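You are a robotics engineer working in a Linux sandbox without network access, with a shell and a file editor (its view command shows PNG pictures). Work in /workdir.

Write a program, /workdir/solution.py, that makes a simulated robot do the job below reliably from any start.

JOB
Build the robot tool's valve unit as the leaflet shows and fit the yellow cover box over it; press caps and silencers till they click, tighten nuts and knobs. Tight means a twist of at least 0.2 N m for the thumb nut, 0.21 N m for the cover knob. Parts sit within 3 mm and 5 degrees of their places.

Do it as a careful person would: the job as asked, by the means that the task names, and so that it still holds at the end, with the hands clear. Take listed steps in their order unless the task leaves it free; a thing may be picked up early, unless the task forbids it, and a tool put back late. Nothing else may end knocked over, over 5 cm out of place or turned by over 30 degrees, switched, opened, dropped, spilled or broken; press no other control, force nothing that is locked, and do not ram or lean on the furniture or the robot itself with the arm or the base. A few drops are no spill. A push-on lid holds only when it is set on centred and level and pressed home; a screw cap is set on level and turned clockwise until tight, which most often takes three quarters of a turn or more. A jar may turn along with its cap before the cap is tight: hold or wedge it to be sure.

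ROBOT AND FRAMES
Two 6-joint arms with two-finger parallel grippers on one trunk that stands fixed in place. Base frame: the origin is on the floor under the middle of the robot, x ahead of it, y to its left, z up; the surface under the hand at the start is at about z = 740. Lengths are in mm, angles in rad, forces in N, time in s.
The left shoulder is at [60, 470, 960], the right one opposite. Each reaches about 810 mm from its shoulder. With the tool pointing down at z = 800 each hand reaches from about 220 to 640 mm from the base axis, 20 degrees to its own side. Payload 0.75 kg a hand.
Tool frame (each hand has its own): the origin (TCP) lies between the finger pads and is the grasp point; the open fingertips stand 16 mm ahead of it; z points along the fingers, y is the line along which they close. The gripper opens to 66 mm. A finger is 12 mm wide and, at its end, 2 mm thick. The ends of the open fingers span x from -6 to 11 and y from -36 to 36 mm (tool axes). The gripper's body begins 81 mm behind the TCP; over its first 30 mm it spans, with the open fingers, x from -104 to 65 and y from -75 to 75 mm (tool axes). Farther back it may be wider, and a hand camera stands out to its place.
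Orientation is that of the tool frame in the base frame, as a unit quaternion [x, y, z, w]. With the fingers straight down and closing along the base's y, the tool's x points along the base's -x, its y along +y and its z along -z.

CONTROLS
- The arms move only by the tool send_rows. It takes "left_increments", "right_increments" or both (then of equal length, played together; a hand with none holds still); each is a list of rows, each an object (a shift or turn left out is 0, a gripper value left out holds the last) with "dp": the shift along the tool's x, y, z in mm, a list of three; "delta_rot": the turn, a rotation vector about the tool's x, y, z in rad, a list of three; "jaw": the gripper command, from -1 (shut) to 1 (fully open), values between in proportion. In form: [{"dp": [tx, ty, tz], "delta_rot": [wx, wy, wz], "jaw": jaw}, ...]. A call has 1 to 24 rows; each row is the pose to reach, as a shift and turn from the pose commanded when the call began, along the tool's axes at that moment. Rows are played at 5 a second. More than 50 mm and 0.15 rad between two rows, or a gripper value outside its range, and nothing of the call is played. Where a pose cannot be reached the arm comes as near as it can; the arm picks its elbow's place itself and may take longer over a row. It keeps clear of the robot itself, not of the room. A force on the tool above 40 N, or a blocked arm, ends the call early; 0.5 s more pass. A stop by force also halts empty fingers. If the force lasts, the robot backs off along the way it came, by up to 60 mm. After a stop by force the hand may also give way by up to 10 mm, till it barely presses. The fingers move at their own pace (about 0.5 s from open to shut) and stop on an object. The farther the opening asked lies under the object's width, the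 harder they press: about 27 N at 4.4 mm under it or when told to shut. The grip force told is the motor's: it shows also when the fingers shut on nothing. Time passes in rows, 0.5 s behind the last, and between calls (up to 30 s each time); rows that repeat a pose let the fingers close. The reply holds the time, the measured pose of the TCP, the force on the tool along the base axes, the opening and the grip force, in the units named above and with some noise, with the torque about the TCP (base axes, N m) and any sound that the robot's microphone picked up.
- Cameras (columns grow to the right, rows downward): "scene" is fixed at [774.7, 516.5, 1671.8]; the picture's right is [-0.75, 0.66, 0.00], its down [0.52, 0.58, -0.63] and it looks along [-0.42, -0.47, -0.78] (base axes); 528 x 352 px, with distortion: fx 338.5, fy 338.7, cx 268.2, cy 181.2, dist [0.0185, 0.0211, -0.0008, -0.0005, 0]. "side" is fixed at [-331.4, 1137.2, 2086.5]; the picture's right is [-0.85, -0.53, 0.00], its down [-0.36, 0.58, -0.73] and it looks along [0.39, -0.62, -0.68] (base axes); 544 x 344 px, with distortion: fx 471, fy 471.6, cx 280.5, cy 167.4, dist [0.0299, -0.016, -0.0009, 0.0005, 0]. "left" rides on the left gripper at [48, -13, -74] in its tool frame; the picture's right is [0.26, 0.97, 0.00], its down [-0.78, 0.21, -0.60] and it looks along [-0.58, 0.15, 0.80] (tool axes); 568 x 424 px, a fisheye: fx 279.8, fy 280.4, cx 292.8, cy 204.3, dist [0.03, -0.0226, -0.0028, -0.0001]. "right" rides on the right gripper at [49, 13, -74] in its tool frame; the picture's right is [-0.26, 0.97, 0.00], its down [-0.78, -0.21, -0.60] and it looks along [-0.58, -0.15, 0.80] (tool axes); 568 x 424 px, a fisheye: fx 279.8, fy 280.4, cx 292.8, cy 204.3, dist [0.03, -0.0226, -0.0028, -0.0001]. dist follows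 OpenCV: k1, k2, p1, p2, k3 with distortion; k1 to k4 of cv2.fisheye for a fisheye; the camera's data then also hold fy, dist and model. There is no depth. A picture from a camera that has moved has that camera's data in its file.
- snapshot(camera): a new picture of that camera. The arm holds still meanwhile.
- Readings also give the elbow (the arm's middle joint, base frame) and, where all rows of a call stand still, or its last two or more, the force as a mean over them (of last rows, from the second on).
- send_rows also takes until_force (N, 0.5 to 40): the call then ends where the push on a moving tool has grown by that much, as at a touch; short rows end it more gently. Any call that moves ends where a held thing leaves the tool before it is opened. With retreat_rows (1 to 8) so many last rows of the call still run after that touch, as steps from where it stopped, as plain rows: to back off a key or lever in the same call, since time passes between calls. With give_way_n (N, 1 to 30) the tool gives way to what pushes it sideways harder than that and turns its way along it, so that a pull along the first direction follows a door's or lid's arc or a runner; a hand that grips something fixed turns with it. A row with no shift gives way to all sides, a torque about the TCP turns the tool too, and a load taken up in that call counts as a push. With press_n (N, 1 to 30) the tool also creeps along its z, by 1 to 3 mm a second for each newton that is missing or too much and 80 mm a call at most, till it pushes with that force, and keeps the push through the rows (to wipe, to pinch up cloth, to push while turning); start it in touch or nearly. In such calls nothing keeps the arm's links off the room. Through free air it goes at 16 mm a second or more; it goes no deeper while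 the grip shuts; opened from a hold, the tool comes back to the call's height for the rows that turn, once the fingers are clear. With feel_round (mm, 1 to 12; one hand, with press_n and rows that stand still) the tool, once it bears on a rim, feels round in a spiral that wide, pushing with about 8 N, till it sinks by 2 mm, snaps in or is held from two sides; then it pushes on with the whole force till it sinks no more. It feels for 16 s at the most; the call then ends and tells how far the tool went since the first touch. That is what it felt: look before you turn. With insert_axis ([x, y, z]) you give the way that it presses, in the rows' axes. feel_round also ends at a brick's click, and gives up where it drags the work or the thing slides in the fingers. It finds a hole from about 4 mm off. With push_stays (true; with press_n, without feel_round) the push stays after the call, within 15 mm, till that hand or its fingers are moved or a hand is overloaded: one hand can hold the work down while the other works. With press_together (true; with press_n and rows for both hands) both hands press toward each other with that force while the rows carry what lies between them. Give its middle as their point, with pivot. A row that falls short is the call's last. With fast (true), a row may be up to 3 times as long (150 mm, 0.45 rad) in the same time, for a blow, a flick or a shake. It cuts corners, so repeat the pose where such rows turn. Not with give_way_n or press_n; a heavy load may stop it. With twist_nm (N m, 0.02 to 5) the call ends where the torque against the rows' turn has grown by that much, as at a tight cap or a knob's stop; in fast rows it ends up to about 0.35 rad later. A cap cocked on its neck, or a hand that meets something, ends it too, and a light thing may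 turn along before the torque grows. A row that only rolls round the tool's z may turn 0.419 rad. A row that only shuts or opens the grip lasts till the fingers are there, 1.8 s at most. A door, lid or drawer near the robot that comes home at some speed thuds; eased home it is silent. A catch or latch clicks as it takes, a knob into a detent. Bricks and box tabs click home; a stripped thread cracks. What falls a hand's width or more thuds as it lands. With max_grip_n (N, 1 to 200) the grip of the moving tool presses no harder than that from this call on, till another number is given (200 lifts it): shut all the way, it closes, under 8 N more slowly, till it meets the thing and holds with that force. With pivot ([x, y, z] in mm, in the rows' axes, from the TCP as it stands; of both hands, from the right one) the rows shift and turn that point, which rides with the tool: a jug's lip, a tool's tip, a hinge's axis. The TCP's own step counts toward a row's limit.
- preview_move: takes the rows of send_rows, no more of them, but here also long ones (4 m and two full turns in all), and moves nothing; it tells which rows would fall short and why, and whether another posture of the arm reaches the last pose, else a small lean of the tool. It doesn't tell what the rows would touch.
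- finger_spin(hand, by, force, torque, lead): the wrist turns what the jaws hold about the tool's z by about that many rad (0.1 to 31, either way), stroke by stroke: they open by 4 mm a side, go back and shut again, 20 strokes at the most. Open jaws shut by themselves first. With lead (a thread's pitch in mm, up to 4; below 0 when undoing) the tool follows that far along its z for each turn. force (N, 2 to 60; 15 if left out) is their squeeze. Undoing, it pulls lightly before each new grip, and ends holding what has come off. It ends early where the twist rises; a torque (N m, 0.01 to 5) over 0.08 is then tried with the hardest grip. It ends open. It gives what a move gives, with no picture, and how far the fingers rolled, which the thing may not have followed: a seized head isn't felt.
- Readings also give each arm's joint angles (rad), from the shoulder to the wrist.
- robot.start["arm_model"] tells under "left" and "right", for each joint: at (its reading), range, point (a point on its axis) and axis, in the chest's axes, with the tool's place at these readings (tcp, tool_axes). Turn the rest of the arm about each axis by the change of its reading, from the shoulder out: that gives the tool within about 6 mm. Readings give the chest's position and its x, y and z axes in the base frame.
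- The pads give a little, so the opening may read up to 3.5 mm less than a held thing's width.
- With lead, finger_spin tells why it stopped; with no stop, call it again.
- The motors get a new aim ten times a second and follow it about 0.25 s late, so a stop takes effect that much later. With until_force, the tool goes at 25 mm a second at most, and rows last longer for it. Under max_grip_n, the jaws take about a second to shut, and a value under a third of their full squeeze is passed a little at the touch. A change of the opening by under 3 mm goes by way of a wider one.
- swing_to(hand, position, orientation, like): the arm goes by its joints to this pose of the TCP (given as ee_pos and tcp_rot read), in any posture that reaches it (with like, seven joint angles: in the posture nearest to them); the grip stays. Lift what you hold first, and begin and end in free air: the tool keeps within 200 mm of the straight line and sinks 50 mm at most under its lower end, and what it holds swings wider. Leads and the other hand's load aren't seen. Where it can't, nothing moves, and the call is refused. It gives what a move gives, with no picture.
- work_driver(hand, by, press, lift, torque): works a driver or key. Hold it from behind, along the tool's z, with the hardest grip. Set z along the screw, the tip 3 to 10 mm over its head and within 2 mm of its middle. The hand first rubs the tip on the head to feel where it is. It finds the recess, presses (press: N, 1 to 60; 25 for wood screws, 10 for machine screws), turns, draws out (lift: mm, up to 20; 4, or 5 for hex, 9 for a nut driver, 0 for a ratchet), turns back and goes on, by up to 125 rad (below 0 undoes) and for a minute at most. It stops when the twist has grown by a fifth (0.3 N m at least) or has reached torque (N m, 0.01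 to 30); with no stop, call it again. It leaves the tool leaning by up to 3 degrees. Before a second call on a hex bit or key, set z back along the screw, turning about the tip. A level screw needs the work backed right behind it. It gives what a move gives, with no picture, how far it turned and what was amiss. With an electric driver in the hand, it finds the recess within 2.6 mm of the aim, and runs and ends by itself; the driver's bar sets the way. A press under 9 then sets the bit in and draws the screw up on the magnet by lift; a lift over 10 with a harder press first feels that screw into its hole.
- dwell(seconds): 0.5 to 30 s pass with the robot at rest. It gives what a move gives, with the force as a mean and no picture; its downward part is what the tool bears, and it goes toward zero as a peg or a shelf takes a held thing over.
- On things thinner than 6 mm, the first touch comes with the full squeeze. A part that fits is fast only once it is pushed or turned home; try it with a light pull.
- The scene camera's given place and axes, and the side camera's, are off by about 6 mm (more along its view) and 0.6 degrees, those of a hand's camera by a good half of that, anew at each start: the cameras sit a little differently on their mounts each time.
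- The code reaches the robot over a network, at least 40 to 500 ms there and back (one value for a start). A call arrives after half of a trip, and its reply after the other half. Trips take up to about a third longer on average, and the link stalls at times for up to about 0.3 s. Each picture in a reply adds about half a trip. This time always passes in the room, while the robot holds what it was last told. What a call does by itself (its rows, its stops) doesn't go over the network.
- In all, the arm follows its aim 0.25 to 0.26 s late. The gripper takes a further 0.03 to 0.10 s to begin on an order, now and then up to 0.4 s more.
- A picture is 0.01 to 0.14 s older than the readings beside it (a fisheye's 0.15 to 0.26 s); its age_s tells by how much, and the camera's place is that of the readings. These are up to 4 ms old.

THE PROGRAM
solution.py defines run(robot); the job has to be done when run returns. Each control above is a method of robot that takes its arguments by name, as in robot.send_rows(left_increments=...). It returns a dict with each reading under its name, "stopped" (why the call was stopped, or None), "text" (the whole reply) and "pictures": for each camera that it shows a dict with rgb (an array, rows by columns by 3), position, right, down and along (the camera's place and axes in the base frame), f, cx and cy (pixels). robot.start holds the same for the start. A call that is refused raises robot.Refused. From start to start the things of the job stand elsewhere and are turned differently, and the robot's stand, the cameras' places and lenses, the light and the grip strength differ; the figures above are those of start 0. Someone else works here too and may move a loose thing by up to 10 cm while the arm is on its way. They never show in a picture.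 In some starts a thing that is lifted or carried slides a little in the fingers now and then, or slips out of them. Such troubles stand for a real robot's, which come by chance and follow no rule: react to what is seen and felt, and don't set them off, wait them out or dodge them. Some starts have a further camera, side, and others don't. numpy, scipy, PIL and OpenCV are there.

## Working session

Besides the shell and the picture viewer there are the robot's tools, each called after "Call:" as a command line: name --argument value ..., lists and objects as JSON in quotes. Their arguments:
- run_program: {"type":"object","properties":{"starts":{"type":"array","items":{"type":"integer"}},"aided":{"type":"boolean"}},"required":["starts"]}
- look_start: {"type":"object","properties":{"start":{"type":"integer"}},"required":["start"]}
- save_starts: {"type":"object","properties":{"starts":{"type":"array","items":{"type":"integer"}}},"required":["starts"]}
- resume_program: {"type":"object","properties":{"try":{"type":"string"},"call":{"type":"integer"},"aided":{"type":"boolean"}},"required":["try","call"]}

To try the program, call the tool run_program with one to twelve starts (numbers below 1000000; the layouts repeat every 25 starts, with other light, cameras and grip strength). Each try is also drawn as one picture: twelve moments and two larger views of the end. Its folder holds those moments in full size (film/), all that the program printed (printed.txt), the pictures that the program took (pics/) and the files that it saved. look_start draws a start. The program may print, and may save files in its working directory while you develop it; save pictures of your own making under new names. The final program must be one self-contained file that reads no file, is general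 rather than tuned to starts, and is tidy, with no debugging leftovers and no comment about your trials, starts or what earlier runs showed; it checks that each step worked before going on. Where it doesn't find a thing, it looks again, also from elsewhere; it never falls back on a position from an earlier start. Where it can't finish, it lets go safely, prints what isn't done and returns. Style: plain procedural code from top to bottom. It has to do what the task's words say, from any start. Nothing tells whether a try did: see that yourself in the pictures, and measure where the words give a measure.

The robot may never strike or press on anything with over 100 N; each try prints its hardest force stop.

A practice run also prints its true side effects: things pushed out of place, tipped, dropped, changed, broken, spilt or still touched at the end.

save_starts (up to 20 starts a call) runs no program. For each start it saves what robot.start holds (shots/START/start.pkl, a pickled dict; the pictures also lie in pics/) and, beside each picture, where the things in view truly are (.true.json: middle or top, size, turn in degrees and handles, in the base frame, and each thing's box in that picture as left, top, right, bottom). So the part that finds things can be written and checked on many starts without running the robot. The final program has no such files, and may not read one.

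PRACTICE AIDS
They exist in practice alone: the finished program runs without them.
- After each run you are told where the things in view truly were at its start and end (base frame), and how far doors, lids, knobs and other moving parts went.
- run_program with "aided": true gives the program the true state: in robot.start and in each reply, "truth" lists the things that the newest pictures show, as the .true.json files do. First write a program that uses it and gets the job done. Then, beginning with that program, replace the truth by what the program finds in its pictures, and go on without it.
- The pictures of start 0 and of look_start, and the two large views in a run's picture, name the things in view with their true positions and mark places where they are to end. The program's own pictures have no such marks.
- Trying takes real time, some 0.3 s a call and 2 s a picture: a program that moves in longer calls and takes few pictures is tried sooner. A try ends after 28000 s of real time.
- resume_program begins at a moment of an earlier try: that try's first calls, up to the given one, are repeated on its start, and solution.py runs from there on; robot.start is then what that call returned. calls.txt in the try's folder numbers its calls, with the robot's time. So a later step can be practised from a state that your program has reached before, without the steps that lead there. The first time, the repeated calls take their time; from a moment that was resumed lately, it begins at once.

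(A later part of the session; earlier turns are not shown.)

Call:
run_program --starts '[0]'

```text
start 0: the program ran to its end; ended at 1121 s after 419 calls; force stops 11, the hardest at 48 N; side effects: none; picture: runs/012_start0/film.png
truly, at the start (base frame, mm): air valve middle [545.0, -11.0, 774.0], turned -130.0 degrees; solenoid coil middle [209.0, 3.0, 752.0], turned 105.0 degrees; air valve middle [367.0, 374.0, 774.0], turned -144.0 degrees; solenoid coil middle [223.0, 234.0, 752.0], turned -164.0 degrees; air valve middle [613.0, 276.0, 774.0], turned 99.0 degrees; solenoid coil middle [342.0, 482.0, 752.0], turned -179.0 degrees; blanking block middle [569.0, 144.0, 758.0], turned 178.0 degrees; clamp bar middle [283.0, 192.0, 756.0], turned -97.0 degrees; yellow cover middle [327.0, -505.0, 815.0], turned -174.0 degrees; coil cap middle [366.0, 122.0, 746.0], turned 164.0 degrees; coil cap middle [220.0, -119.0, 746.0], turned -138.0 degrees; coil cap middle [217.0, -56.0, 746.0], turned -119.0 degrees; thumb nut middle [264.0, 43.0, 747.0], turned 176.0 degrees; exhaust silencer middle [312.0, 346.0, 759.0], turned 125.0 degrees; cover knob middle [510.0, -334.0, 749.0], turned 81.0 degrees; thumb nut middle [426.0, -303.0, 747.0], turned -157.0 degrees
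truly, at the end (base frame, mm): air valve middle [382.0, -98.0, 814.0], turned -89.0 degrees; solenoid coil middle [395.0, -97.0, 828.0], turned 120.0 degrees; air valve middle [382.0, -2.0, 814.0], turned -91.0 degrees; air valve middle [382.0, -34.0, 814.0], turned -90.0 degrees; solenoid coil middle [395.0, -3.0, 828.0], turned 121.0 degrees; blanking block middle [382.0, -66.0, 798.0], turned 90.0 degrees; clamp bar middle [367.0, -51.0, 820.0], turned 90.0 degrees; yellow cover middle [373.0, -50.0, 835.0], turned -91.0 degrees; coil cap middle [395.0, -98.0, 846.0], turned 133.0 degrees; thumb nut middle [366.0, 26.0, 837.0], turned -27.0 degrees; exhaust silencer middle [433.0, -18.0, 797.0], turned 95.0 degrees; cover knob middle [387.0, -109.0, 879.0], turned -156.0 degrees; thumb nut middle [366.0, -126.0, 836.0], turned -78.0 degrees; exhaust silencer middle [433.0, -82.0, 797.0], turned -61.0 degrees; cover knob middle [221.0, -214.0, 749.0], turned -28.0 degrees; white parts board middle [475.0, 250.0, 748.0], turned -90.0 degrees
Not done: the knob and all that follows it.
```

View /workdir/runs/012_start0/film.png

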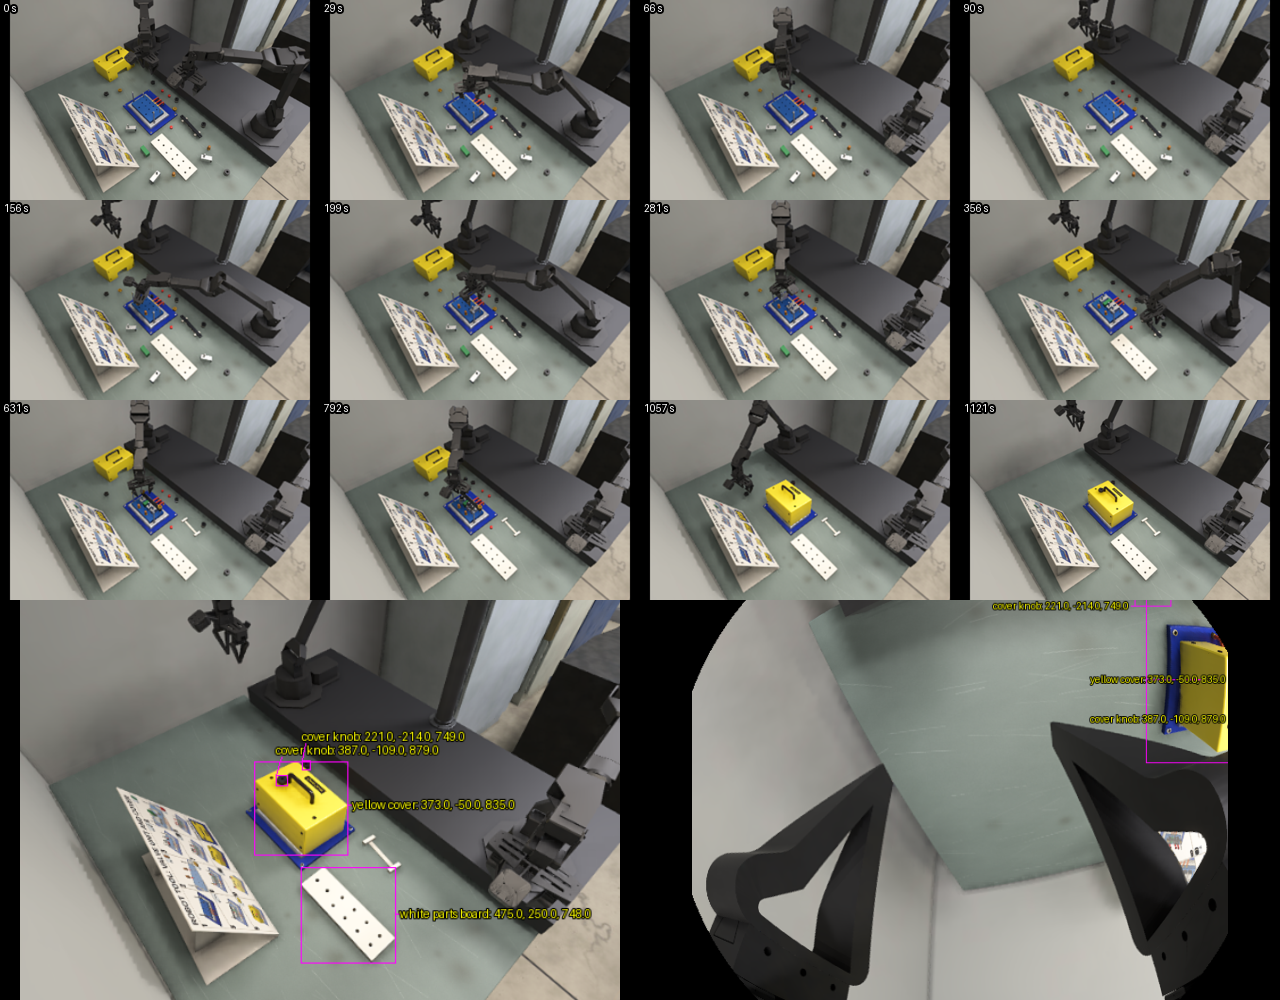

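```bash
cd /workdir; grep -n CHECKPOINT runs/012_start0/trace.txt; awk '/CHECKPOINT/{c++} c>=1 && c<=4' runs/012_start0/trace.txt | cut -c1-230
```

```text
92:CHECKPOINT 46 cpu 32 real 191
119:CHECKPOINT 63 cpu 37 real 268
146:CHECKPOINT 81 cpu 40 real 330
174:CHECKPOINT 100 cpu 45 real 403
200:CHECKPOINT 117 cpu 47 real 470
256:CHECKPOINT 156 cpu 52 real 612
285:CHECKPOINT 176 cpu 54 real 667
313:CHECKPOINT 195 cpu 56 real 722
341:CHECKPOINT 213 cpu 62 real 806
370:CHECKPOINT 233 cpu 66 real 1077
397:CHECKPOINT 251 cpu 76 real 1162
423:CHECKPOINT 267 cpu 85 real 1220
452:CHECKPOINT 287 cpu 90 real 1278
482:CHECKPOINT 306 cpu 101 real 1343
512:CHECKPOINT 326 cpu 108 real 1399
540:CHECKPOINT 344 cpu 112 real 1463
599:CHECKPOINT 383 cpu 116 real 1640
CHECKPOINT 46 cpu 32 real 191
== plan silencer left cost 0.7 final w 15 tilt 8>8 [313. 346. 740.] [434. -18. 778.] 31.0 25.0
  #47 t=114 r 16 travel [ 288.3 -496.4 1007.8] off [-1.7  3.6 -2.2] 1.6 deg F [9. 0. 4.] w 65.9 g 0.1   
  #48 t=116 l 10 travel [313.9 343.3 814.4] off [-0.2 -2.5  3.1] 0.3 deg F [3. 0. 6.] w 65.7 g 0.0   
  #49 picture 22 left
   fit silencer 0.91 33 [-1.24  0.22 -0.08 -0.04 -0.01  0.  ] [0.43 0.21 0.89 0.37 0.39 0.06]
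   support 3.15 1755.0
  #50 t=118 l  2 go [313.3 346.  799.5] off [ 0.4 -0.   0.3] 0.5 deg F [ 2. -1.  5.] w 30.9 g 0.0   
  #51 t=119 l  4 lower [311.8 345.  775.3] off [-1.1 -1.   0.1] 0.5 deg F [ 2. -1.  6.] w 30.9 g 0.0   
  #52 t=121 l  4 pick [314.6 344.3 775.3] off [ 1.7 -1.7  0.1] 0.6 deg F [-6.  4.  3.] w 14.0 g 27.3   
  #53 t=122 l  3 go [313.8 345.3 804.2] off [ 0.9 -0.7 -1. ] 0.5 deg F [-1.  0. -9.] w 14.0 g 27.1   
  #54 t=128 l 24 travel [433.2 -16.2 884.3] off [-3.   4.8 36.9] 1.3 deg F [ 2. -3.  5.] w 14.0 g 26.8   
  #55 t=129 l  3 travel [435.9 -19.6 840.7] off [-0.3  1.4 -6.7] 1.4 deg F [-2.  4.  3.] w 14.0 g 27.4   
  #56 t=130 l  2 aim_at_seat [439.5 -17.8 833.2] off [ 3.3  3.1 -1.2] 0.3 deg F [ 21. -26.  -2.] w 14.0 g 27.0   
  #57 picture 23 left
   fit silencer 0.17 7 [-0.02 -0.05  0.02 -0.16  0.25  0.02] [0.76 0.35 1.04 1.03 2.7  1.2 ]
   fit silencer 0.71 28 [-2.45  0.49 -0.72 -0.35 -0.88  0.12] [0.96 0.35 1.76 1.38 3.55 1.98]
   fixture 0.85 357 [-0.05  0.38 -0.09 -0.08  0.07  0.01] [0.22 0.18 0.18 0.09 0.09 0.06]
  #58 t=131 l  1 go [436.8 -19.5 831.6] off [ 2.3 -0.5  3.3] 0.3 deg F [-9. 12.  2.] w 14.0 g 27.0   
  #59 t=132 l  1 go [435.1 -19.3 827.3] off [ 0.6 -0.3  1. ] 0.1 deg F [ 14. -19.  -2.] w 14.0 g 26.7   
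  #60 t=134 l  6 lower [434.6 -18.8 813.4] off [0.1 0.2 4.1] 0.3 deg F [  7. -11.  11.] w 14.0 g 27.5   heard: snap
   left [0.08 0.24 1.13]
  #61 t=136 l  3 let_go [434.7 -18.8 812.4] off [ 0.1 -0.  -1. ] 0.2 deg F [  9. -10.  -1.] w 24.9 g 0.1   
  #62 t=137 l  4 let_go [434.3 -18.3 846.3] off [-0.5  0.5 -2. ] 0.2 deg F [ 2. -1. -7.] w 24.9 g 0.1   
  #63 picture 24 left
   fixture 0.77 427 [-0.46  0.27 -0.05 -0.09 -0.04  0.06] [0.22 0.18 0.17 0.08 0.08 0.05]
   fit silencer 0.91 31 [-0.05  0.05  0.38 -0.17 -0.25 -0.03] [0.56 0.61 1.64 1.43 1.43 2.98]
CHECKPOINT 63 cpu 37 real 268
== plan silencer left cost 1.6 final w 15 tilt 24>24 [541. 324. 740.] [434. -82. 778.] 31.0 25.0
  #64 t=144 l 21 travel [532.3 325.6 813.2] off [-6.6  1.5  2.4] 0.9 deg F [ 3. -1.  5.] w 65.7 g 0.1   
  #65 picture 25 left
   fit silencer 0.88 45 [-1.52  0.48  0.02 -0.02 -0.   -0.  ] [0.76 0.17 0.79 0.37 0.4  0.06]
   support 3.11 2151.0
  #66 t=146 l  2 go [537.9 321.8 799.8] off [ 0.5 -2.8  1. ] 0.5 deg F [-10.   3.   4.] w 30.9 g 0.0   
  #67 t=147 l  1 go [538.1 323.2 796.6] off [ 0.8 -1.4 -0.2] 0.6 deg F [ 2. -0.  4.] w 30.9 g 0.0   
  #68 t=148 l  4 lower [536.7 323.5 774.5] off [-0.6 -1.1 -0.8] 0.2 deg F [ 3. -1.  4.] w 30.9 g 0.0   
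  #69 t=150 l  4 pick [537.5 323.5 775.6] off [ 0.2 -1.1  0.3] 0.4 deg F [-4.  1.  0.] w 14.1 g 26.9   
  #70 t=151 l  3 go [536.2 325.2 800.5] off [-1.2  0.6 -4.8] 0.6 deg F [ 2. -1. -8.] w 14.1 g 27.4   
  #71 t=156 l 19 travel [436.1 -81.1 847.8] off [ 2.4 -0.5  0.2] 1.2 deg F [-2.  2.  3.] w 14.1 g 26.9   
  #72 t=157 l  3 aim_at_seat [435.3 -76.5 830.1] off [ 1.7  4.1 -4.4] 0.6 deg F [ 18. -27.  -5.] w 14.1 g 26.7   
  #73 picture 26 left
   fit silencer 0.74 43 [-0.7   0.62 -0.89  0.1  -0.9  -0.01] [0.43 0.2  0.64 0.89 1.53 1.15]
   fixture 0.78 208 [-0.36  0.64  0.04 -0.1   0.02  0.02] [0.32 0.27 0.32 0.14 0.11 0.13]
  #74 t=158 l  1 go [435.8 -78.2 829.6] off [3.2 2.1 0.9] 0.4 deg F [-15.  22.  -1.] w 14.1 g 27.2   
  #75 t=159 l  1 go [433.1 -79.6 828.3] off [0.5 0.7 1.7] 0.2 deg F [-8. 14.  2.] w 14.1 g 27.6   
  #76 t=160 l  1 go [433.8 -80.8 826.7] off [ 1.2 -0.5  1. ] 0.3 deg F [-13.  19.   2.] w 14.1 g 26.9   
  #77 t=161 l  1 go [431.8 -80.  823.2] off [-0.8  0.3 -1.4] 0.3 deg F [  8. -11.  -2.] w 14.1 g 27.0   
  #78 t=163 l  4 lower [432.7 -79.9 812.9] off [0.1 0.4 3.2] 0.2 deg F [-8. 10.  8.] w 14.1 g 27.4   heard: snap
   left [0.06 0.42 0.24]
  #79 t=164 l  3 let_go [433.2 -79.1 811.4] off [ 0.5  0.7 -1.5] 0.4 deg F [-8. 12. -2.] w 25.0 g 0.0   
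  #80 t=166 l  4 let_go [433.  -77.9 844.5] off [-0.3  1.3 -2.2] 0.3 deg F [ 0. -1. -8.] w 25.0 g 0.0   
  #81 picture 27 left
   fixture 0.74 270 [-0.51  0.24  0.02 -0.1  -0.06  0.08] [0.3  0.29 0.31 0.11 0.1  0.11]
   fit silencer 0.83 46 [-0.33  0.65  0.89 -0.15 -0.5  -0.01] [0.55 0.65 1.08 1.73 1.48 2.97]
CHECKPOINT 81 cpu 40 real 330
== plan valve left cost 1.1 final w 54 tilt 0>0 [369. 374. 740.] [383.  -2. 780.] 66.0 64.0
  #82 t=174 l 24 travel [364.  370.2 868.1] off [-2.1 -1.7 26. ] 0.6 deg F [ 2. -1.  5.] w 66.0 g 0.0   
  #83 t=176 l  2 travel [364.8 369.8 845.1] off [-1.3 -2.1  3. ] 0.8 deg F [ 4. -1.  4.] w 66.0 g 0.1   
  #84 picture 28 left
   fit valve 0.96 110 [-0.86  0.74 -0.48  0.07 -0.02  0.18] [0.15 0.2  0.6  0.34 0.29 0.48]
   support 2.56 5238.0
  #85 t=177 l  2 go [365.4 372.6 829.4] off [ 0.1 -0.  -0.3] 0.5 deg F [1. 0. 5.] w 66.0 g 0.1   
  #86 t=179 l  8 lower [364.7 372.4 776.7] off [-0.6 -0.3 -0.8] 0.2 deg F [ 2. -1.  4.] w 66.0 g 0.0   
  #87 t=181 l  4 pick [364.9 373.  777.3] off [-0.4  0.4 -0.2] 0.2 deg F [ 2.  1. -3.] w 53.3 g 27.2   
  #88 t=182 l  3 go [366.3 371.6 806.9] off [ 1.  -1.  -0.6] 0.2 deg F [ -1.   0. -10.] w 53.3 g 26.9   
  #89 t=188 l 24 travel [384.7  -4.1 887.9] off [ 1.3  0.7 38.1] 1.5 deg F [ 20. -27.   0.] w 53.3 g 27.2   
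  #90 t=189 l  3 travel [384.5  -3.3 848.2] off [ 1.2  1.5 -1.6] 1.2 deg F [ 3. -4.  5.] w 53.3 g 26.9   
  #91 t=190 l  3 aim_at_seat [384.2  -5.  835.5] off [ 0.9 -0.2 -1.2] 0.4 deg F [ 16. -22.  -3.] w 53.3 g 26.7   
  #92 picture 29 left
   fit valve 0.91 142 [ 0.34  0.64 -1.07 -0.19  0.5  -0.1 ] [0.12 0.08 0.21 0.32 0.31 0.29]
   fixture 0.83 521 [-0.64  0.5   0.09 -0.2  -0.13 -0.02] [0.22 0.11 0.17 0.05 0.07 0.05]
  #93 t=192 l  1 go [382.   -3.3 827.7] off [-0.3  1.5 -3.3] 0.3 deg F [ 16. -25.  -4.] w 53.3 g 27.2   
  #94 t=192 l  1 go [383.   -4.6 830.9] off [0.7 0.2 1.9] 0.3 deg F [-13.  19.  -1.] w 53.3 g 27.1   
  #95 t=193 l  1 go [382.8  -4.3 827.9] off [ 0.5  0.5 -0.1] 0.2 deg F [-8. 11.  1.] w 53.3 g 27.0   
  #96 t=194 l  1 go [382.4  -4.3 824.5] off [ 0.1  0.5 -2.5] 0.3 deg F [ 4. -8.  0.] w 53.3 g 27.2   
  #97 t=196 l  4 lower [382.8  -4.9 817.2] off [ 0.5 -0.   3.2] 0.5 deg F [ 3. -4.  8.] w 53.3 g 27.2   
   left [ 0.52 -0.03  0.22]
  #98 t=197 l  3 let_go [382.7  -4.6 815.3] off [-0.1  0.3 -1.9] 0.2 deg F [ 12. -18.  -2.] w 64.2 g 0.1   
  #99 t=199 l  7 let_go [383.   -5.  880.1] off [ 0.3 -0.4  0.5] 0.3 deg F [-1.  2. -6.] w 64.2 g 0.1   
  #100 picture 30 left
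   fixture 0.80 625 [-0.28  0.39  0.21 -0.15 -0.08  0.  ] [0.33 0.18 0.21 0.06 0.09 0.05]
   fit valve 0.97 123 [-0.53  0.54  0.54  0.2   0.19 -0.19] [0.14 0.22 0.59 0.39 0.46 0.41]
CHECKPOINT 100 cpu 45 real 403
== plan valve left cost 1.8 final w 54 tilt 0>0 [615. 276. 740.] [383. -34. 780.] 66.0 64.0
  #101 t=205 l 20 travel [615.  275.6 842.3] off [-0.5  2.6  0.2] 0.5 deg F [ 4. -1.  5.] w 64.2 g 0.0   
  #102 picture 31 left
   fit valve 0.93 108 [-1.09  0.14 -0.64  0.04 -0.06  1.  ] [0.16 0.24 0.7  0.31 0.34 0.45]
   support 2.63 5499.0
  #103 t=206 l  2 go [612.7 269.7 827.3] off [-1.7 -3.5 -2.1] 0.5 deg F [ 7. -2.  4.] w 64.2 g 0.0   
  #104 t=208 l  1 go [615.5 272.4 826.8] off [ 1.1 -0.8 -0.6] 0.4 deg F [-17.   6.  -2.] w 64.2 g 0.1   
  #105 t=210 l  8 lower [615.4 272.6 778. ] off [ 0.9 -0.5  0.6] 0.5 deg F [ 4. -2.  5.] w 64.2 g 0.0   
  #106 t=211 l  4 pick [615.1 272.7 776.7] off [ 0.6 -0.5 -0.7] 0.5 deg F [ 28. -10.  -1.] w 53.4 g 26.7   
  #107 t=212 l  3 go [616.5 272.2 809.4] off [ 2.  -1.   2.1] 0.4 deg F [-6.  1. -5.] w 53.4 g 26.9   
  #108 t=218 l 24 travel [475.4  76.7 945.5] off [ 92.  106.9  96.2] 63.7 deg F [ 13. -13.   3.] w 53.4 g 27.2   
  #109 t=222 l 16 travel [383.  -32.6 849.7] off [-0.4 -2.5  0.3] 0.7 deg F [-12.  18.  -1.] w 53.4 g 27.1   
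  #110 t=224 l  3 aim_at_seat [382.  -27.2 833. ] off [-1.3  2.9 -3.4] 0.7 deg F [ 19. -29.  -4.] w 53.4 g 26.8   
  #111 picture 32 left
   fit valve 0.71 96 [-0.32  0.89 -0.75 -0.02  0.22 -0.26] [0.17 0.11 0.29 0.42 0.47 0.43]
   fixture 0.74 357 [ 0.23 -0.54  0.07  0.02  0.19  0.  ] [0.24 0.24 0.15 0.09 0.08 0.08]
  #112 t=225 l  1 go [384.2 -32.  833.1] off [-0.  -1.   2.3] 0.5 deg F [-12.  20.  -0.] w 53.4 g 27.1   
  #113 t=226 l  1 go [383.8 -31.  829. ] off [-0.4  0.   0.2] 0.3 deg F [ 14. -23.  -3.] w 53.4 g 26.5   
  #114 t=227 l  5 lower [383.1 -32.6 817.7] off [-1.1 -1.5  3.9] 0.6 deg F [ 1. -0.  9.] w 53.4 g 27.5   
   left [-1.1  -1.53  0.95]
  #115 t=229 l  3 let_go [383.6 -32.7 815.7] off [ 0.5 -0.1 -2. ] 0.2 deg F [-3.  4. -3.] w 64.1 g 0.0   
  #116 t=231 l  7 let_go [380.2 -26.3 882.9] off [ 1.  -0.4  2.4] 0.5 deg F [-1.  0. -6.] w 64.1 g 0.1   
  #117 picture 33 left
   fixture 0.77 486 [ 0.47 -0.56  1.6  -0.08  0.09 -0.02] [0.33 0.38 0.22 0.11 0.08 0.07]
   fit valve 0.88 97 [-0.4   0.13 -0.81 -1.04  0.28 -0.16] [0.16 0.26 0.87 0.54 0.51 0.43]
```

```bash
cd /workdir; sed -n '285,400p' runs/012_start0/trace.txt | cut -c1-420
```

```text
CHECKPOINT 176 cpu 54 real 667
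== plan clamp bar left cost 2.5 final w 18 tilt 8>8 [284. 192. 752.] [367. -50. 816.] 34.0 28.0
  #177 t=353 l 23 travel [288.9 229.6 835.1] off [ 0.  -1.   3.5] 1.0 deg F [ 2. -2.  6.] w 64.0 g 0.0   
  #178 picture 43 left
   fit clamp bar 0.96 107 [-0.79  0.57  0.5  -0.03 -0.   -0.16] [0.13 0.24 0.59 0.36 0.4  0.12]
   support 2.52 7632.0
  #179 t=356 l  5 go [283.2 203.5 793.2] off [-1.6 -0.7  0.2] 0.5 deg F [-5.  6.  4.] w 34.1 g 0.0   
  #180 t=356 l  1 go [284.9 203.5 792.2] off [ 0.1 -0.7  1.2] 0.2 deg F [-4.  6.  4.] w 34.1 g 0.0   
  #181 t=358 l  4 lower [284.8 205.7 769.9] off [-0.   1.4 -0.1] 0.6 deg F [ 1. -0.  4.] w 34.1 g 0.1   
  #182 t=359 l  4 pick [284.9 205.2 769.6] off [ 0.1  0.9 -0.4] 0.1 deg F [ 3. -4. -0.] w 17.5 g 27.6   
  #183 t=360 l  3 go [284.9 203.4 796.9] off [ 0.1 -0.9 -3.1] 0.4 deg F [  0.   2. -11.] w 17.5 g 26.8   
  #184 t=366 l 24 travel [354.5  30.8 921.8] off [-12.9  92.9  48.3] 78.0 deg F [-11.  16.  -4.] w 17.5 g 27.1   
  #185 t=370 l 17 travel [370.  -64.  869.1] off [ 2.7 -1.8 -4.5] 0.3 deg F [-5.  8. -0.] w 17.5 g 27.2   
  #186 t=372 l  3 aim_at_seat [365.8 -58.2 853.4] off [-1.6  4.  -7.1] 0.9 deg F [ 18. -31.  -3.] w 17.5 g 27.1   
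  #187 picture 44 left
   fit clamp bar 0.94 106 [-0.09  0.64 -0.34  0.07 -0.1  -0.07] [0.89 0.11 0.48 1.09 0.4  0.17]
   fixture 0.75 249 [ 0.22 -0.2   0.04  0.01  0.19  0.08] [0.49 0.39 0.18 0.12 0.13 0.09]
  #188 t=373 l  1 go [366.7 -61.5 857.9] off [-1.1  0.9  2.6] 0.2 deg F [-14.  23.  -4.] w 17.5 g 26.5   
  #189 t=374 l  1 go [367.3 -61.6 853.4] off [-0.5  0.8  0.1] 0.2 deg F [ 4. -5.  2.] w 17.5 g 26.7   
  #190 t=375 l  1 go [368.9 -63.7 854.2] off [ 1.  -1.3  1.9] 0.4 deg F [-14.  24.  -3.] w 17.5 g 27.0   
  #191 t=376 l  1 go [368.1 -61.9 850.9] off [ 0.2  0.5 -0.4] 0.2 deg F [ 16. -27.  -2.] w 17.5 g 26.8   
  #192 t=377 l  6 lower [366.9 -63.5 833.9] off [-1.  -1.1  4. ] 0.6 deg F [ 2. -3.  6.] w 17.6 g 26.9   
   left [-0.95 -1.09  0.99]
  #193 t=379 l  3 let_go [366.5 -62.7 831.5] off [-0.4  0.8 -2.4] 0.4 deg F [ 16. -26.  -0.] w 27.2 g 0.0   
  #194 t=380 l  4 let_go [366.9 -63.6 871. ] off [ 0.3 -0.9  4.5] 0.5 deg F [-1.  3. -7.] w 27.2 g 0.0   
  #195 picture 45 left
   fixture 0.80 387 [0.88 0.16 0.2  0.12 0.06 0.36] [0.33 0.39 0.19 0.1  0.09 0.07]
   fit clamp bar 0.89 98 [-0.55  0.26  1.01 -0.4   0.43  0.01] [0.22 1.49 0.91 0.88 2.66 0.15]
CHECKPOINT 195 cpu 56 real 722
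== plan thumb nut left cost 0.6 final w 26 tilt 0>0 [265.  43. 740.] [367.  26. 824.] 42.0 36.0
  #196 t=390 l 20 travel [265.   48.4 798.1] off [-1.1  5.3  3.1] 0.5 deg F [ 2. -2.  5.] w 65.5 g 0.0   
  #197 picture 46 left
   fit thumb nut 0.80 29 [-0.2   0.52 -0.23  0.   -0.    0.  ] [0.52 0.32 1.02 0.4  0.4  0.06]
   support 2.88 2799.0
  #198 t=391 l  2 go [266.2  42.6 783.7] off [ 0.4 -1.1  1. ] 0.3 deg F [-5. 11.  3.] w 41.6 g 0.1   
  #199 t=393 l  4 lower [266.1  44.3 758.5] off [ 0.3  0.7 -1.3] 0.2 deg F [-0. -0.  4.] w 41.6 g 0.0   
  #200 t=394 l  4 pick [265.1  44.4 758.3] off [-0.7  0.8 -1.5] 0.1 deg F [  7. -14.  -6.] w 24.8 g 27.0   
  #201 t=395 l  3 go [265.4  43.8 787. ] off [-0.4  0.1 -2.7] 0.1 deg F [-0.  1. -8.] w 24.8 g 27.0   
  #202 t=399 l 15 travel [367.7  26.1 874.1] off [ 0.2  0.1 -0.8] 0.5 deg F [-12.  17.  -2.] w 24.8 g 27.5   
  #203 t=401 l  3 aim_at_seat [366.2  25.8 861.7] off [-1.3 -0.3 -0.2] 0.2 deg F [ 3. -2.  4.] w 24.8 g 26.5   
  #204 picture 47 left
   fit thumb nut 0.53 20 [ 0.24  0.56  0.1   0.09  0.11 -0.08] [0.47 0.27 0.71 1.15 2.51 1.2 ]
   fit thumb nut 0.62 23 [ 0.62  0.66 -0.5  -0.15  2.89 -0.13] [0.67 0.31 1.05 1.75 3.82 1.99]
   fixture 0.81 373 [-0.19  0.14  0.01 -0.02  0.    0.08] [0.51 0.35 0.27 0.11 0.13 0.08]
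  #205 t=402 l  1 go [365.6  25.4 854.7] off [-1.2 -0.4 -1.9] 0.3 deg F [ 11. -18.  -3.] w 24.8 g 27.1   
  #206 t=403 l  1 go [365.8  25.5 854.4] off [-1.  -0.3 -0.2] 0.2 deg F [  9. -14.  -2.] w 24.8 g 27.4   
  #207 t=404 l  1 go [366.2  27.2 851.3] off [-0.6  1.4 -2.3] 0.4 deg F [ 6. -9.  1.] w 24.8 g 27.0   
  #208 t=405 l  1 go [366.9  26.2 853.4] off [0.1 0.4 0.8] 0.2 deg F [-9. 14. -1.] w 24.8 g 26.6   
  #209 t=406 l  2 lower [367.6  25.8 849.8] off [0.8 0.  2.2] 0.5 deg F [ 3. -3.  3.] w 24.8 g 27.3   
   left [0.78 0.   7.61]
  #210 t=434 l  0 put [367.   25.5 850.6] off [-0.8  0.1  6.6] 170.3 deg F [ 7. -9.  2.] w 23.9 g 15.4 spin the arm has no room for the strokes fingers rolled: 2.67 | strokes: 5 | stopped: the arm has no room for the strokes
  #211 t=435 l  3 let_go [363.5  23.7 850.5] off [-3.6 -1.8 -0.1] 0.6 deg F [-4.  6. -1.] w 35.7 g 0.0   
  #212 t=439 l 18 let_go [248.8 189.8 886.6] off [-2.2  0.7  1. ] 0.6 deg F [  7. -10.  -2.] w 35.7 g 0.0   
  #213 picture 48 left
   fixture 0.00 0 [0. 0. 0. 0. 0. 0.] [2.5 2.5 2.5 0.3 0.3 0.3]
   fit thumb nut 0.00 0 [ 0. -0.  0.  0.  0.  0.] [3. 3. 3. 3. 3. 3.]
CHECKPOINT 213 cpu 62 real 806
== plan thumb nut right cost 0.7 final w 26 tilt 0>0 [ 428. -303.  740.] [ 367. -126.  824.] 42.0 36.0
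  #214 t=447 l 24 travel [330.6 399.8 970.2] off [  40.6 -100.2  -39.8] 81.6 deg F [ 8. -2. -0.] w 35.7 g 0.0   
  #215 t=451 l 14 travel [ 296.7  499.5 1008.6] off [ 6.7 -0.5 -1.4] 0.6 deg F [9. 0. 1.] w 35.7 g 0.1   
  #216 t=455 r 16 travel [ 419.8 -307.5  799. ] off [-8.7 -4.8  4. ] 0.9 deg F [3. 0. 5.] w 64.7 g 0.2   
  #217 picture 49 right
   fit thumb nut 0.49 17 [-0.41 -0.12 -0.05 -0.   -0.   -0.  ] [0.47 0.32 1.13 0.4  0.4  0.06]
   support 2.94 2421.0
  #218 t=456 r  2 go [ 427.3 -304.4  783.5] off [-0.8 -1.6  0.5] 0.4 deg F [-10.  -5.   4.] w 42.5 g 0.0   
  #219 t=457 r  1 go [ 427.9 -303.5  780.7] off [-0.1 -0.7 -0.3] 0.3 deg F [-10.  -4.   5.] w 42.5 g 0.0   
  #220 t=458 r  3 lower [ 427.5 -302.5  759.5] off [-0.5  0.3 -0.4] 0.2 deg F [3. 2. 4.] w 42.5 g 0.0   
  #221 t=460 r  4 pick [ 428.1 -302.7  760.2] off [0.1 0.  0.3] 0.2 deg F [-5. -3.  4.] w 24.8 g 26.7   
  #222 t=461 r  3 go [ 429.7 -302.6  788.2] off [ 1.6  0.1 -1.8] 0.4 deg F [-1. -0. -9.] w 24.8 g 26.9   
  #223 t=464 r 12 travel [ 363.6 -124.4  871.2] off [-4.5  0.5 -5.5] 0.4 deg F [-10. -10.  -1.] w 24.8 g 27.0   
  #224 t=466 r  3 aim_at_seat [ 369.2 -126.8  863. ] off [ 1.  -1.9 -0.7] 0.2 deg F [1. 2. 4.] w 24.8 g 26.9   
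  #225 picture 50 right
   fit thumb nut 0.64 23 [-0.34  0.41 -0.18 -0.05 -0.13 -0.04] [0.47 0.27 0.76 1.16 2.58 1.2 ]
   fixture 0.80 353 [-0.46 -0.86 -0.32  0.09  0.02  0.03] [0.53 0.51 0.31 0.16 0.13 0.09]
  #226 t=467 r  1 go [ 367.9 -126.2  858.1] off [ 0.3 -0.1 -0.1] 0.4 deg F [2. 2. 4.] w 24.8 g 27.9   
  #227 t=468 r  3 lower [ 367.1 -125.6  849.3] off [-0.6  0.5  0.1] 0.4 deg F [3. 3. 3.] w 24.7 g 27.3   
   left [-0.56  0.5   5.46]
  #228 t=561 r  0 put [ 368.8 -120.8  846.9] off [0.8 4.2 2.9] 149.0 deg F [1. 3. 3.] w 65.5 g 0.0 spin  fingers rolled: 3.054 | strokes: 6
  #229 t=631 r  0 put [ 366.7 -124.6  827. ] off [ -1.3   0.3 -17. ] 158.4 deg F [-0. -1.  3.] w 66.0 g 0.0 spin  fingers rolled: 1.292 | strokes: 4
  #230 t=676 r  0 put [ 364.7 -120.7  816.9] off [ -3.4   4.3 -27.1] 157.6 deg F [-0.  1.  3.] w 24.1 g 15.5 spin the grip shut on nothing fingers rolled: 0.0 | strokes: 0 | stopped: the grip shut on nothing
  #231 t=678 r  3 let_go [ 368.2 -122.9  817.3] off [ 3.6 -2.2  0.3] 1.3 deg F [ 0. -0.  1.] w 36.0 g 0.0   
  #232 t=679 r  4 let_go [ 372.9 -124.7  849.5] off [ 4.6 -1.8 -2.7] 1.5 deg F [-0. -1. -8.] w 36.0 g 0.0   
  #233 picture 51 right
   fixture 0.68 259 [ 0.24  0.49 -0.32  0.01  0.04  0.06] [0.27 0.41 0.2  0.14 0.09 0.08]
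   fit thumb nut 0.67 25 [-1.48 -1.42  2.48  0.3   0.54 -0.04] [0.54 0.52 0.98 2.46 2.52 2.99]
CHECKPOINT 233 cpu 66 real 1077
== plan coil left cost 1.0 final w 26 tilt 0>0 [344. 482. 740.] [397.  -2. 816.] 42.0 36.0
  #234 t=694 r 24 travel [ 290.9 -500.4 1017.7] off [ 0.9 -0.4  7.7] 1.3 deg F [ 9. -0.  2.] w 36.0 g 0.0   
  #235 t=696 l  9 travel [347.1 481.2 803.8] off [ 0.5 -1.3  2.8] 0.7 deg F [2. 1. 6.] w 65.7 g 0.1   
  #236 picture 52 left
   fit coil 1.00 52 [-1.55 -0.53  0.39  0.    0.01 -0.  ] [0.25 0.16 0.7  0.39 0.38 0.06]
   support 2.53 3465.0
  #237 t=698 l  2 go [344.8 481.5 790.1] off [-0.2 -0.4  0.7] 0.4 deg F [2. 1. 5.] w 41.8 g 0.1   
  #238 t=699 l  4 lower [345.4 481.7 767.9] off [ 0.5 -0.2  1.5] 0.1 deg F [2. 1. 5.] w 41.8 g 0.0   
  #239 t=700 l  4 pick [345.3 481.8 767.6] off [ 0.4 -0.2  1.2] 0.3 deg F [3. 2. 9.] w 25.0 g 27.1   
  #240 t=702 l  3 go [346.5 481.3 794.6] off [ 1.5 -0.6 -1.8] 0.2 deg F [ -2.  -0. -10.] w 25.0 g 27.0   
  #241 t=708 l 24 travel [415.7  19.5 912.8] off [17.5 24.2 13.6] 3.5 deg F [-16.  20.  -5.] w 25.0 g 26.9   
  #242 t=709 l  4 travel [395.4  -3.7 897.4] off [-2.9  0.9 -1.7] 0.7 deg F [ 15. -23.   0.] w 25.0 g 27.5   
  #243 t=710 l  3 aim_at_seat [401.4  -2.3 884.7] off [ 3.1  2.3 -1.4] 0.3 deg F [ 16. -23.   1.] w 25.0 g 27.1   
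  #244 picture 53 left
   fit coil 0.88 43 [ 0.21  0.65  0.13 -0.17 -0.77  0.01] [0.29 0.16 0.54 0.83 0.89 1.2 ]
   fixture 0.79 445 [-0.44 -0.05 -0.19 -0.04 -0.11  0.03] [0.4  0.33 0.21 0.1  0.11 0.05]
  #245 t=712 l  1 go [399.2  -4.6 882. ] off [1.5 0.7 0.9] 0.6 deg F [-10.  16.  -1.] w 25.0 g 26.7   
  #246 t=712 l  1 go [398.6  -5.4 879.3] off [ 1.  -0.1  0.2] 0.2 deg F [-15.  22.  -3.] w 25.0 g 27.0   
  #247 t=713 l  1 go [397.6  -4.7 879.6] off [-0.1  0.6  1.5] 0.2 deg F [-16.  21.  -3.] w 25.0 g 26.9   
  #248 t=716 l 12 lower [398.4  -6.2 844.2] off [ 0.7 -0.9  4.1] 0.2 deg F [ 10. -14.  12.] w 25.0 g 27.3   
   left [ 0.67 -0.87  1.07]
  #249 t=718 l  3 let_go [398.6  -5.8 843.6] off [ 0.2  0.4 -0.6] 0.1 deg F [ 3. -6. -0.] w 35.8 g 0.1   
  #250 t=719 l  4 let_go [399.   -5.9 875.7] off [ 0.5 -0.1 -2.9] 0.1 deg F [ 4. -5. -4.] w 35.8 g 0.0   
  #251 picture 54 left
   fixture 0.78 463 [-0.56  0.01 -0.25 -0.09 -0.16  0.08] [0.36 0.28 0.19 0.08 0.1  0.06]
   fit coil 0.84 36 [ 0.02 -0.54  1.11 -0.13 -0.08 -0.02] [0.29 0.32 0.96 1.48 1.37 2.99]
CHECKPOINT 251 cpu 76 real 1162
== plan coil left cost 1.3 final w 26 tilt 8>8 [224. 234. 740.] [397. -34. 816.] 42.0 36.0
  #252 t=732 l 24 travel [226.4 235.  914.2] off [  3.8   0.7 108.8] 0.5 deg F [ 7. -9.  1.] w 66.0 g 0.0   
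  #253 t=734 l  6 travel [227.4 234.3 810. ] off [ 4.8 -0.   4.6] 0.6 deg F [-0. -1.  6.] w 66.0 g 0.1   
```

```bash
cd /workdir; sed -n '452,482p;540,680p' runs/012_start0/trace.txt | cut -c1-330 | grep -v -E 'travel|let_go'
```

```text
CHECKPOINT 287 cpu 90 real 1278
== plan cap right cost 1.2 final w 18 tilt 0>0 [ 222. -119.  740.] [397.  -2. 840.] 34.0 28.0
  #290 picture 61 right
   fit cap 0.81 17 [ 0.35  0.03  0.11 -0.   -0.    0.  ] [0.47 0.38 1.13 0.4  0.4  0.06]
   support 3.07 1242.0
  #291 t=812 r  2 go [ 217.4 -122.   782.2] off [-1.8 -3.5 -1.9] 0.8 deg F [-2. -5.  4.] w 33.8 g 0.0   
  #292 t=813 r  1 go [ 221.2 -116.1  783.8] off [2.  2.4 1.7] 0.4 deg F [-4. -7.  4.] w 33.8 g 0.0   
  #293 t=814 r  1 go [ 219.6 -116.8  781.8] off [0.4 1.7 0.7] 0.5 deg F [1. 1. 4.] w 33.8 g 0.1   
  #294 t=815 r  1 go [ 218.7 -117.5  780.5] off [-0.5  1.   0.4] 0.1 deg F [1. 2. 4.] w 33.8 g 0.1   
  #295 t=816 r  3 lower [ 220.  -118.6  761.6] off [ 0.8 -0.1  0.5] 0.3 deg F [2. 4. 5.] w 33.8 g 0.1   
  #296 t=818 r  4 pick [ 220.5 -118.4  761.9] off [1.3 0.1 0.8] 0.4 deg F [-4. -9.  3.] w 16.5 g 26.8   
  #297 t=819 r  3 go [ 219.  -119.4  791.9] off [-0.1 -0.9  0.7] 0.3 deg F [ 2.  3. -8.] w 16.5 g 26.7   
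  #299 t=826 r  2 aim_at_seat [396.3  -0.6 878.1] off [-1.1 -0.4 -2.7] 0.3 deg F [19. 26.  1.] w 16.5 g 28.1   
  #300 picture 62 right
   fit cap 0.20 3 [-0.21 -0.05 -0.15  0.02 -0.25  0.  ] [0.74 0.45 1.07 1.18 2.9  1.2 ]
   fit cap 0.78 13 [-2.12  0.4  -0.36 -0.05  0.75 -0.05] [1.4  0.53 1.72 1.92 7.94 2.  ]
   fixture 0.72 301 [-0.28 -0.6  -0.36  0.11  0.05  0.05] [0.4  0.56 0.25 0.15 0.12 0.08]
  #301 t=827 r  1 go [395.8  -2.6 874.3] off [-0.5  0.2 -0.8] 0.3 deg F [19. 26.  0.] w 16.5 g 27.1   
  #302 t=828 r  5 lower [395.6  -2.9 861.5] off [-0.7 -0.1  3.4] 0.2 deg F [-4. -4.  6.] w 16.5 g 26.6   
   left [-0.68 -0.09  0.36]
  #303 t=830 r  6 seat_part [396.3   3.6 860.7] off [0. 0. 0.] 0.0 deg F [ 2.  2. 20.] w 16.6 g 27.1 {'press': 20}  heard: snap
   left [ 0.04  6.36 -0.36]
  #306 picture 63 right
   fixture 0.73 393 [ 0.14 -0.73 -0.27  0.12  0.05  0.07] [0.44 0.64 0.29 0.15 0.11 0.08]
   fit cap 0.87 16 [-0.09 -0.35  0.91 -0.26  0.21 -0.05] [0.65 0.67 2.34 2.77 2.77 2.99]
CHECKPOINT 306 cpu 101 real 1343
CHECKPOINT 344 cpu 112 real 1463
== plan cover right cost 0.6 final w 11 tilt 8>8 [ 329. -505.  740.] [396. -50. 752.] 27.0 21.0
  #348 picture 70 right
   fit cover 0.84 257 [-0.19  0.    0.27 -0.03  0.04  0.09] [0.44 0.18 0.46 0.19 0.21 0.14]
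   support 2.48 30681.0
  #349 t=913 r 14 go [ 314.  -513.3  914.9] off [-15.9  -8.8   1.3] 1.8 deg F [-7.  0. -1.] w 27.1 g 0.2   
  #350 t=914 r  2 go [ 327.8 -506.7  911.2] off [-2.  -2.2 -0.4] 0.4 deg F [-7.  1.  0.] w 27.1 g 0.0   
  #351 t=915 r  1 go [ 329.2 -505.4  910.4] off [-0.6 -0.9 -0.2] 0.3 deg F [-8.  2. -1.] w 27.1 g 0.1   
  #352 t=916 r  3 lower [ 326.7 -505.1  893.5] off [-3.2 -0.6  2.9] 0.4 deg F [2. 0. 5.] w 27.1 g 0.2   
  #353 t=917 r  1 pick [ 328.7 -506.1  891.4] off [-1.2 -1.6  0.8] 0.1 deg F [-8.  4.  1.] w 27.1 g 0.0   
  #354 t=918 r  4 pick [ 329.6 -505.9  891.1] off [-0.3 -1.5  0.6] 0.4 deg F [-6. -0. -0.] w 11.5 g 26.8   
  #355 t=920 r  3 go [ 329.9 -502.8  915.4] off [ 0.   1.7 -5.2] 0.7 deg F [  2.  -0. -14.] w 11.5 g 27.5   
  #357 t=927 r  7 aim_at_seat [ 405.5  -39.1 1003.1] off [  9.    9.5 -26.7] 0.8 deg F [23. 18.  6.] w 13.3 g 27.1   
  #358 picture 71 right
   fit cover 0.06 12 [ 0.08  0.06  0.05  0.22 -0.2  -0.14] [0.7  0.3  1.   0.73 0.71 0.56]
   fit cover 0.11 22 [-0.13 -0.06 -0.71  1.    0.28 -0.3 ] [0.83 0.34 0.82 0.47 0.66 0.74]
   fixture 0.00 0 [0. 0. 0. 0. 0. 0.] [2.5 2.5 2.5 0.3 0.3 0.3]
  #359 t=929 r  3 go [ 389.7  -37.5 1006.7] off [ -6.8  11.1 -18.2] 1.9 deg F [23. 24.  0.] w 13.8 g 27.4   
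  #360 t=931 r  3 go [ 389.7  -40.4 1005.4] off [ -6.8   8.2 -17.5] 1.8 deg F [ 2.  1. -0.] w 13.0 g 26.9  stopped in row 3 (right hand): the force on the tool passed its limit at 40 N (the readings are from after the stop); the commanded pose is now the measured one 
  #361 t=932 r  2 go [ 398.1  -47.9 1004.3] off [  1.6   0.8 -17.6] 2.2 deg F [  3.   5. -13.] w 12.3 g 26.2   
  #362 t=933 r  2 go [ 398.6  -48.5 1004.2] off [  2.1   0.2 -16.7] 2.9 deg F [-4. -4. -5.] w 12.1 g 27.1  stopped in row 2 (right hand): the force on the tool passed its limit at 40 N (the readings are from after the stop); the commanded pose is now the measured one 
  #363 t=939 r 24 lower [404.3 -72.7 925.8] off [  7.8 -24.1  25.9] 1.5 deg F [ 5. -1. 18.] w 11.6 g 27.5   
  #364 t=940 r  6 lower [404.3 -69.3 913.3] off [  7.8 -20.6  13.4] 2.0 deg F [ 6.  1. 18.] w 8.6 g 26.8   
   left [  7.8  -20.65  10.45]
  #365 t=953 r  6 seat_part [413.6 -67.7 913.3] off [0. 0. 0.] 0.0 deg F [ 8. -0. 14.] w 8.2 g 27.2 {'feel_round': 4, 'press': 8}  the right tool went since the first touch: [9.2, 1.5, 0.0]
   left [ 17.13 -19.09  10.43]
  #366 t=954 r 16 aim_at_seat [408.4 -65.2 925.2] off [  11.9  -16.5 -104.6] 2.7 deg F [ 3.  2. -1.] w 8.2 g 27.4  stopped in row 5 (right hand): the force on the tool passed its limit at 40 N (the readings are from after the stop); the commanded pose is now the measured one 
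  #367 picture 72 right
   fit cover 0.42 76 [ 0.02  0.1   0.93 -0.87 -2.16 -0.14] [0.5  0.55 0.33 0.46 0.37 0.27]
   fit cover 0.48 86 [-0.13 -0.72  0.62 -1.56 -2.2  -0.09] [0.96 0.14 0.24 0.12 0.35 0.25]
   fixture 0.00 0 [0. 0. 0. 0. 0. 0.] [2.5 2.5 2.5 0.3 0.3 0.3]
  #368 t=958 r 11 go [406.9 -45.1 983.6] off [ 11.4   3.3 -41.8] 6.2 deg F [19. 15.  6.] w 8.5 g 26.8  stopped in row 11 (right hand): the force on the tool passed its limit at 40 N (the readings are from after the stop); the commanded pose is now the measured one 
  #369 t=959 r  5 go [398.7 -43.5 986.4] off [  3.3   4.9 -37. ] 5.8 deg F [-5. -5. -4.] w 8.5 g 27.2  stopped in row 4 (right hand): the force on the tool passed its limit at 40 N (the readings are from after the stop); the commanded pose is now the measured one 
  #370 t=961 r  4 go [398.9 -47.7 982.8] off [  3.5   0.7 -39.5] 5.8 deg F [6. 7. 3.] w 8.4 g 26.9  stopped in row 4 (right hand): the force on the tool passed its limit at 40 N (the readings are from after the stop); the commanded pose is now the measured one 
  #371 t=963 r  4 go [394.6 -42.2 988.6] off [ -0.8   6.2 -32.8] 4.7 deg F [  7.  11. -21.] w 9.2 g 27.1   
  #372 t=964 r 24 lower [401.5 -52.8 983.1] off [ 6.  -4.3 82.7] 5.0 deg F [-14. -18. -11.] w 8.3 g 27.3  stopped in row 2 (right hand): the force on the tool passed its limit at 40 N (the readings are from after the stop); the commanded pose is now the measured one 
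   left [ 6.05 -4.34 79.75]
  #373 t=969 r  6 seat_part [404.  -53.4 962.9] off [0. 0. 0.] 0.0 deg F [2. 2. 0.] w 8.3 g 27.0 {'feel_round': 4, 'press': 8} stopped in row 6 (right hand): it sank and bears again, or is held from two sides; the commanded pose is now the measured one the right tool went since the first touch: [1.0, -1.3, -17.3]
   left [ 8.57 -4.94 59.53]
  #374 t=972 r 10 aim_at_seat [ 400.8  -40.2 1040.2] off [5.4 8.2 9.8] 0.4 deg F [-13. -16. -12.] w 8.1 g 26.9   
  #375 picture 73 right
   fit cover 0.16 29 [ 0.03 -0.15  0.47  1.   -0.77 -0.39] [0.75 0.24 1.05 0.62 1.38 0.43]
   fit cover 0.43 76 [ 0.42 -0.13  0.12  2.97  5.02 -0.15] [0.41 0.14 0.26 0.12 0.42 0.26]
   fixture 0.00 0 [0. 0. 0. 0. 0. 0.] [2.5 2.5 2.5 0.3 0.3 0.3]
  #376 t=974 r  2 go [ 402.3  -43.7 1031.1] off [6.5 5.3 5.4] 3.0 deg F [20. 23.  2.] w 8.1 g 27.0   
  #377 t=975 r  2 go [ 393.6  -47.  1025.5] off [-2.3  2.   1.8] 0.6 deg F [15. 16. -1.] w 8.1 g 26.5   
  #378 t=976 r  1 go [ 396.4  -49.  1023.6] off [ 0.5 -0.   0.9] 0.5 deg F [-4. -4. -8.] w 8.1 g 27.3   
  #379 t=981 r 24 lower [384.3 -58.6 936.6] off [-11.6  -9.6  35.9] 0.6 deg F [11. 14. -1.] w 8.4 g 26.8   
  #380 t=984 r 12 lower [379.3 -58.7 905.8] off [-16.6  -9.7   5.1] 0.8 deg F [ 9. 14.  2.] w 8.5 g 26.5   
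   left [-16.63  -9.7    2.12]
  #383 picture 74 right
   fixture 0.01 1 [-0.01  0.11  0.06  0.01  0.   -0.  ] [2.42 2.16 2.39 0.29 0.3  0.3 ]
   fit cover 0.16 44 [-2.67 -0.09 -1.73  1.13  0.88 -1.5 ] [0.77 2.55 1.81 1.52 1.9  1.18]
CHECKPOINT 383 cpu 116 real 1640
== plan knob right cost 6.3 REGRIP w 29 tilt 0>0 [ 511. -334.  740.] [240. -60. 740.] 45.0 39.0
== plan knob right cost 6.3 REGRIP w 29 tilt 0>0 [ 511. -334.  740.] [240. -60. 740.] 45.0 39.0
== plan knob right cost 6.3 REGRIP w 29 tilt 0>0 [ 511. -334.  740.] [240. -60. 740.] 45.0 39.0
== plan knob right cost 6.3 REGRIP w 29 tilt 0>0 [ 511. -334.  740.] [240. -60. 740.] 45.0 39.0
== plan knob right cost 6.3 REGRIP w 29 tilt 0>0 [ 511. -334.  740.] [240. -60. 740.] 45.0 39.0
== plan knob right cost 6.3 REGRIP w 29 tilt 0>0 [ 511. -334.  740.] [240. -60. 740.] 45.0 39.0
== plan knob right cost 6.3 REGRIP w 29 tilt 0>0 [ 511. -334.  740.] [240. -60. 740.] 45.0 39.0
  #391 picture 75 right
   fit knob 0.78 36 [-0.74  0.24 -0.16 -0.02 -0.01 -0.86] [0.49 0.21 0.86 0.4  0.4  2.06]
   support 2.87 3726.0
  #392 t=1058 r  2 go [ 503.5 -338.9  778.2] off [-8.1 -4.6 -6.2] 1.4 deg F [-12.  -4.   3.] w 45.3 g 0.0   
  #393 t=1060 r  2 go [ 506.2 -338.3  779. ] off [-5.4 -4.  -3.4] 0.9 deg F [-12.  -4.   5.] w 45.3 g 0.1   
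  #394 t=1060 r  1 go [ 508.6 -337.4  779.4] off [-3.  -3.1 -2. ] 0.6 deg F [-12.  -5.   3.] w 45.3 g 0.0   
  #395 t=1061 r  1 go [ 510.7 -336.2  779.1] off [-0.9 -1.9 -1.3] 0.2 deg F [-3. -1.  3.] w 45.3 g 0.0   
  #396 t=1062 r  3 lower [ 511.7 -336.   760.9] off [ 0.1 -1.7 -0.5] 0.4 deg F [2. 2. 4.] w 45.3 g 0.1   
  #397 t=1064 r  4 pick [ 509.7 -336.7  760.6] off [-1.9 -2.4 -0.8] 0.3 deg F [-11.  -3.   5.] w 27.2 g 27.1   
  #398 t=1065 r  3 go [ 509.8 -333.9  789.3] off [-1.8  0.4 -2.1] 0.7 deg F [-0. -1. -8.] w 27.2 g 27.3   
  #401 picture 76 right
   fit knob 0.26 11 [ 0.41  0.02  0.57 -0.06  0.28  0.  ] [0.65 0.37 0.89 1.17 2.63 1.16]
   fit knob 0.65 26 [ 2.19 -0.3   0.6  -0.28 -3.02  0.45] [0.72 0.35 1.04 1.69 2.53 1.69]
  #402 t=1075 r 21 go [385.3 -99.6 896.4] off [146.3 -40.9 126.4] 26.2 deg F [-4. -4. -5.] w 27.2 g 26.9  stopped in row 8 (right hand): the force on the tool passed its limit at 40 N (the readings are from after the stop); the commanded pose is now the measured one 
  #403 t=1077 r 20 go [ 384.7 -102.5  887.1] off [145.8 -43.8 119.1] 22.3 deg F [-7. -9. -3.] w 27.4 g 27.1  stopped in row 8 (right hand): the force on the tool passed its limit at 43 N (the readings are from after the stop); the commanded pose is now the measured one 
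  #404 t=1079 r 20 go [ 385.  -101.2  885.9] off [146.  -42.5 118.9] 22.4 deg F [-1.  2.  5.] w 27.4 g 27.3  stopped in row 7 (right hand): the force on the tool passed its limit at 48 N (the readings are from after the stop); the commanded pose is now the measured one 
  #405 t=1081 r 20 go [ 385.1 -101.3  886.3] off [146.1 -42.6 120.3] 23.0 deg F [-1. -1.  0.] w 27.4 g 27.1  stopped in row 6 (right hand): the force on the tool passed its limit at 47 N (the readings are from after the stop); the commanded pose is now the measured one 
  #406 t=1082 r 24 lower [369.5 -99.3 895.9] off [130.5 -40.6 137.4] 17.4 deg F [ 8. 10.  1.] w 27.4 g 26.5  stopped in row 5 (right hand): the arm was blocked (hand on something outside); the commanded pose is now the measured one 
== plan knob left cost 1.0 final w 29 tilt 0>0 [240. -60. 740.] [426.  45. 860.] 45.0 39.0
  #412 picture 77 left
   fit knob 0.33 15 [-3.13 -0.55  0.09  0.    0.    0.21] [0.53 0.37 1.08 0.4  0.4  3.26]
   support 0.09 3402.0
   LOST knob
  #414 picture 78 left
  #416 picture 79 left
```

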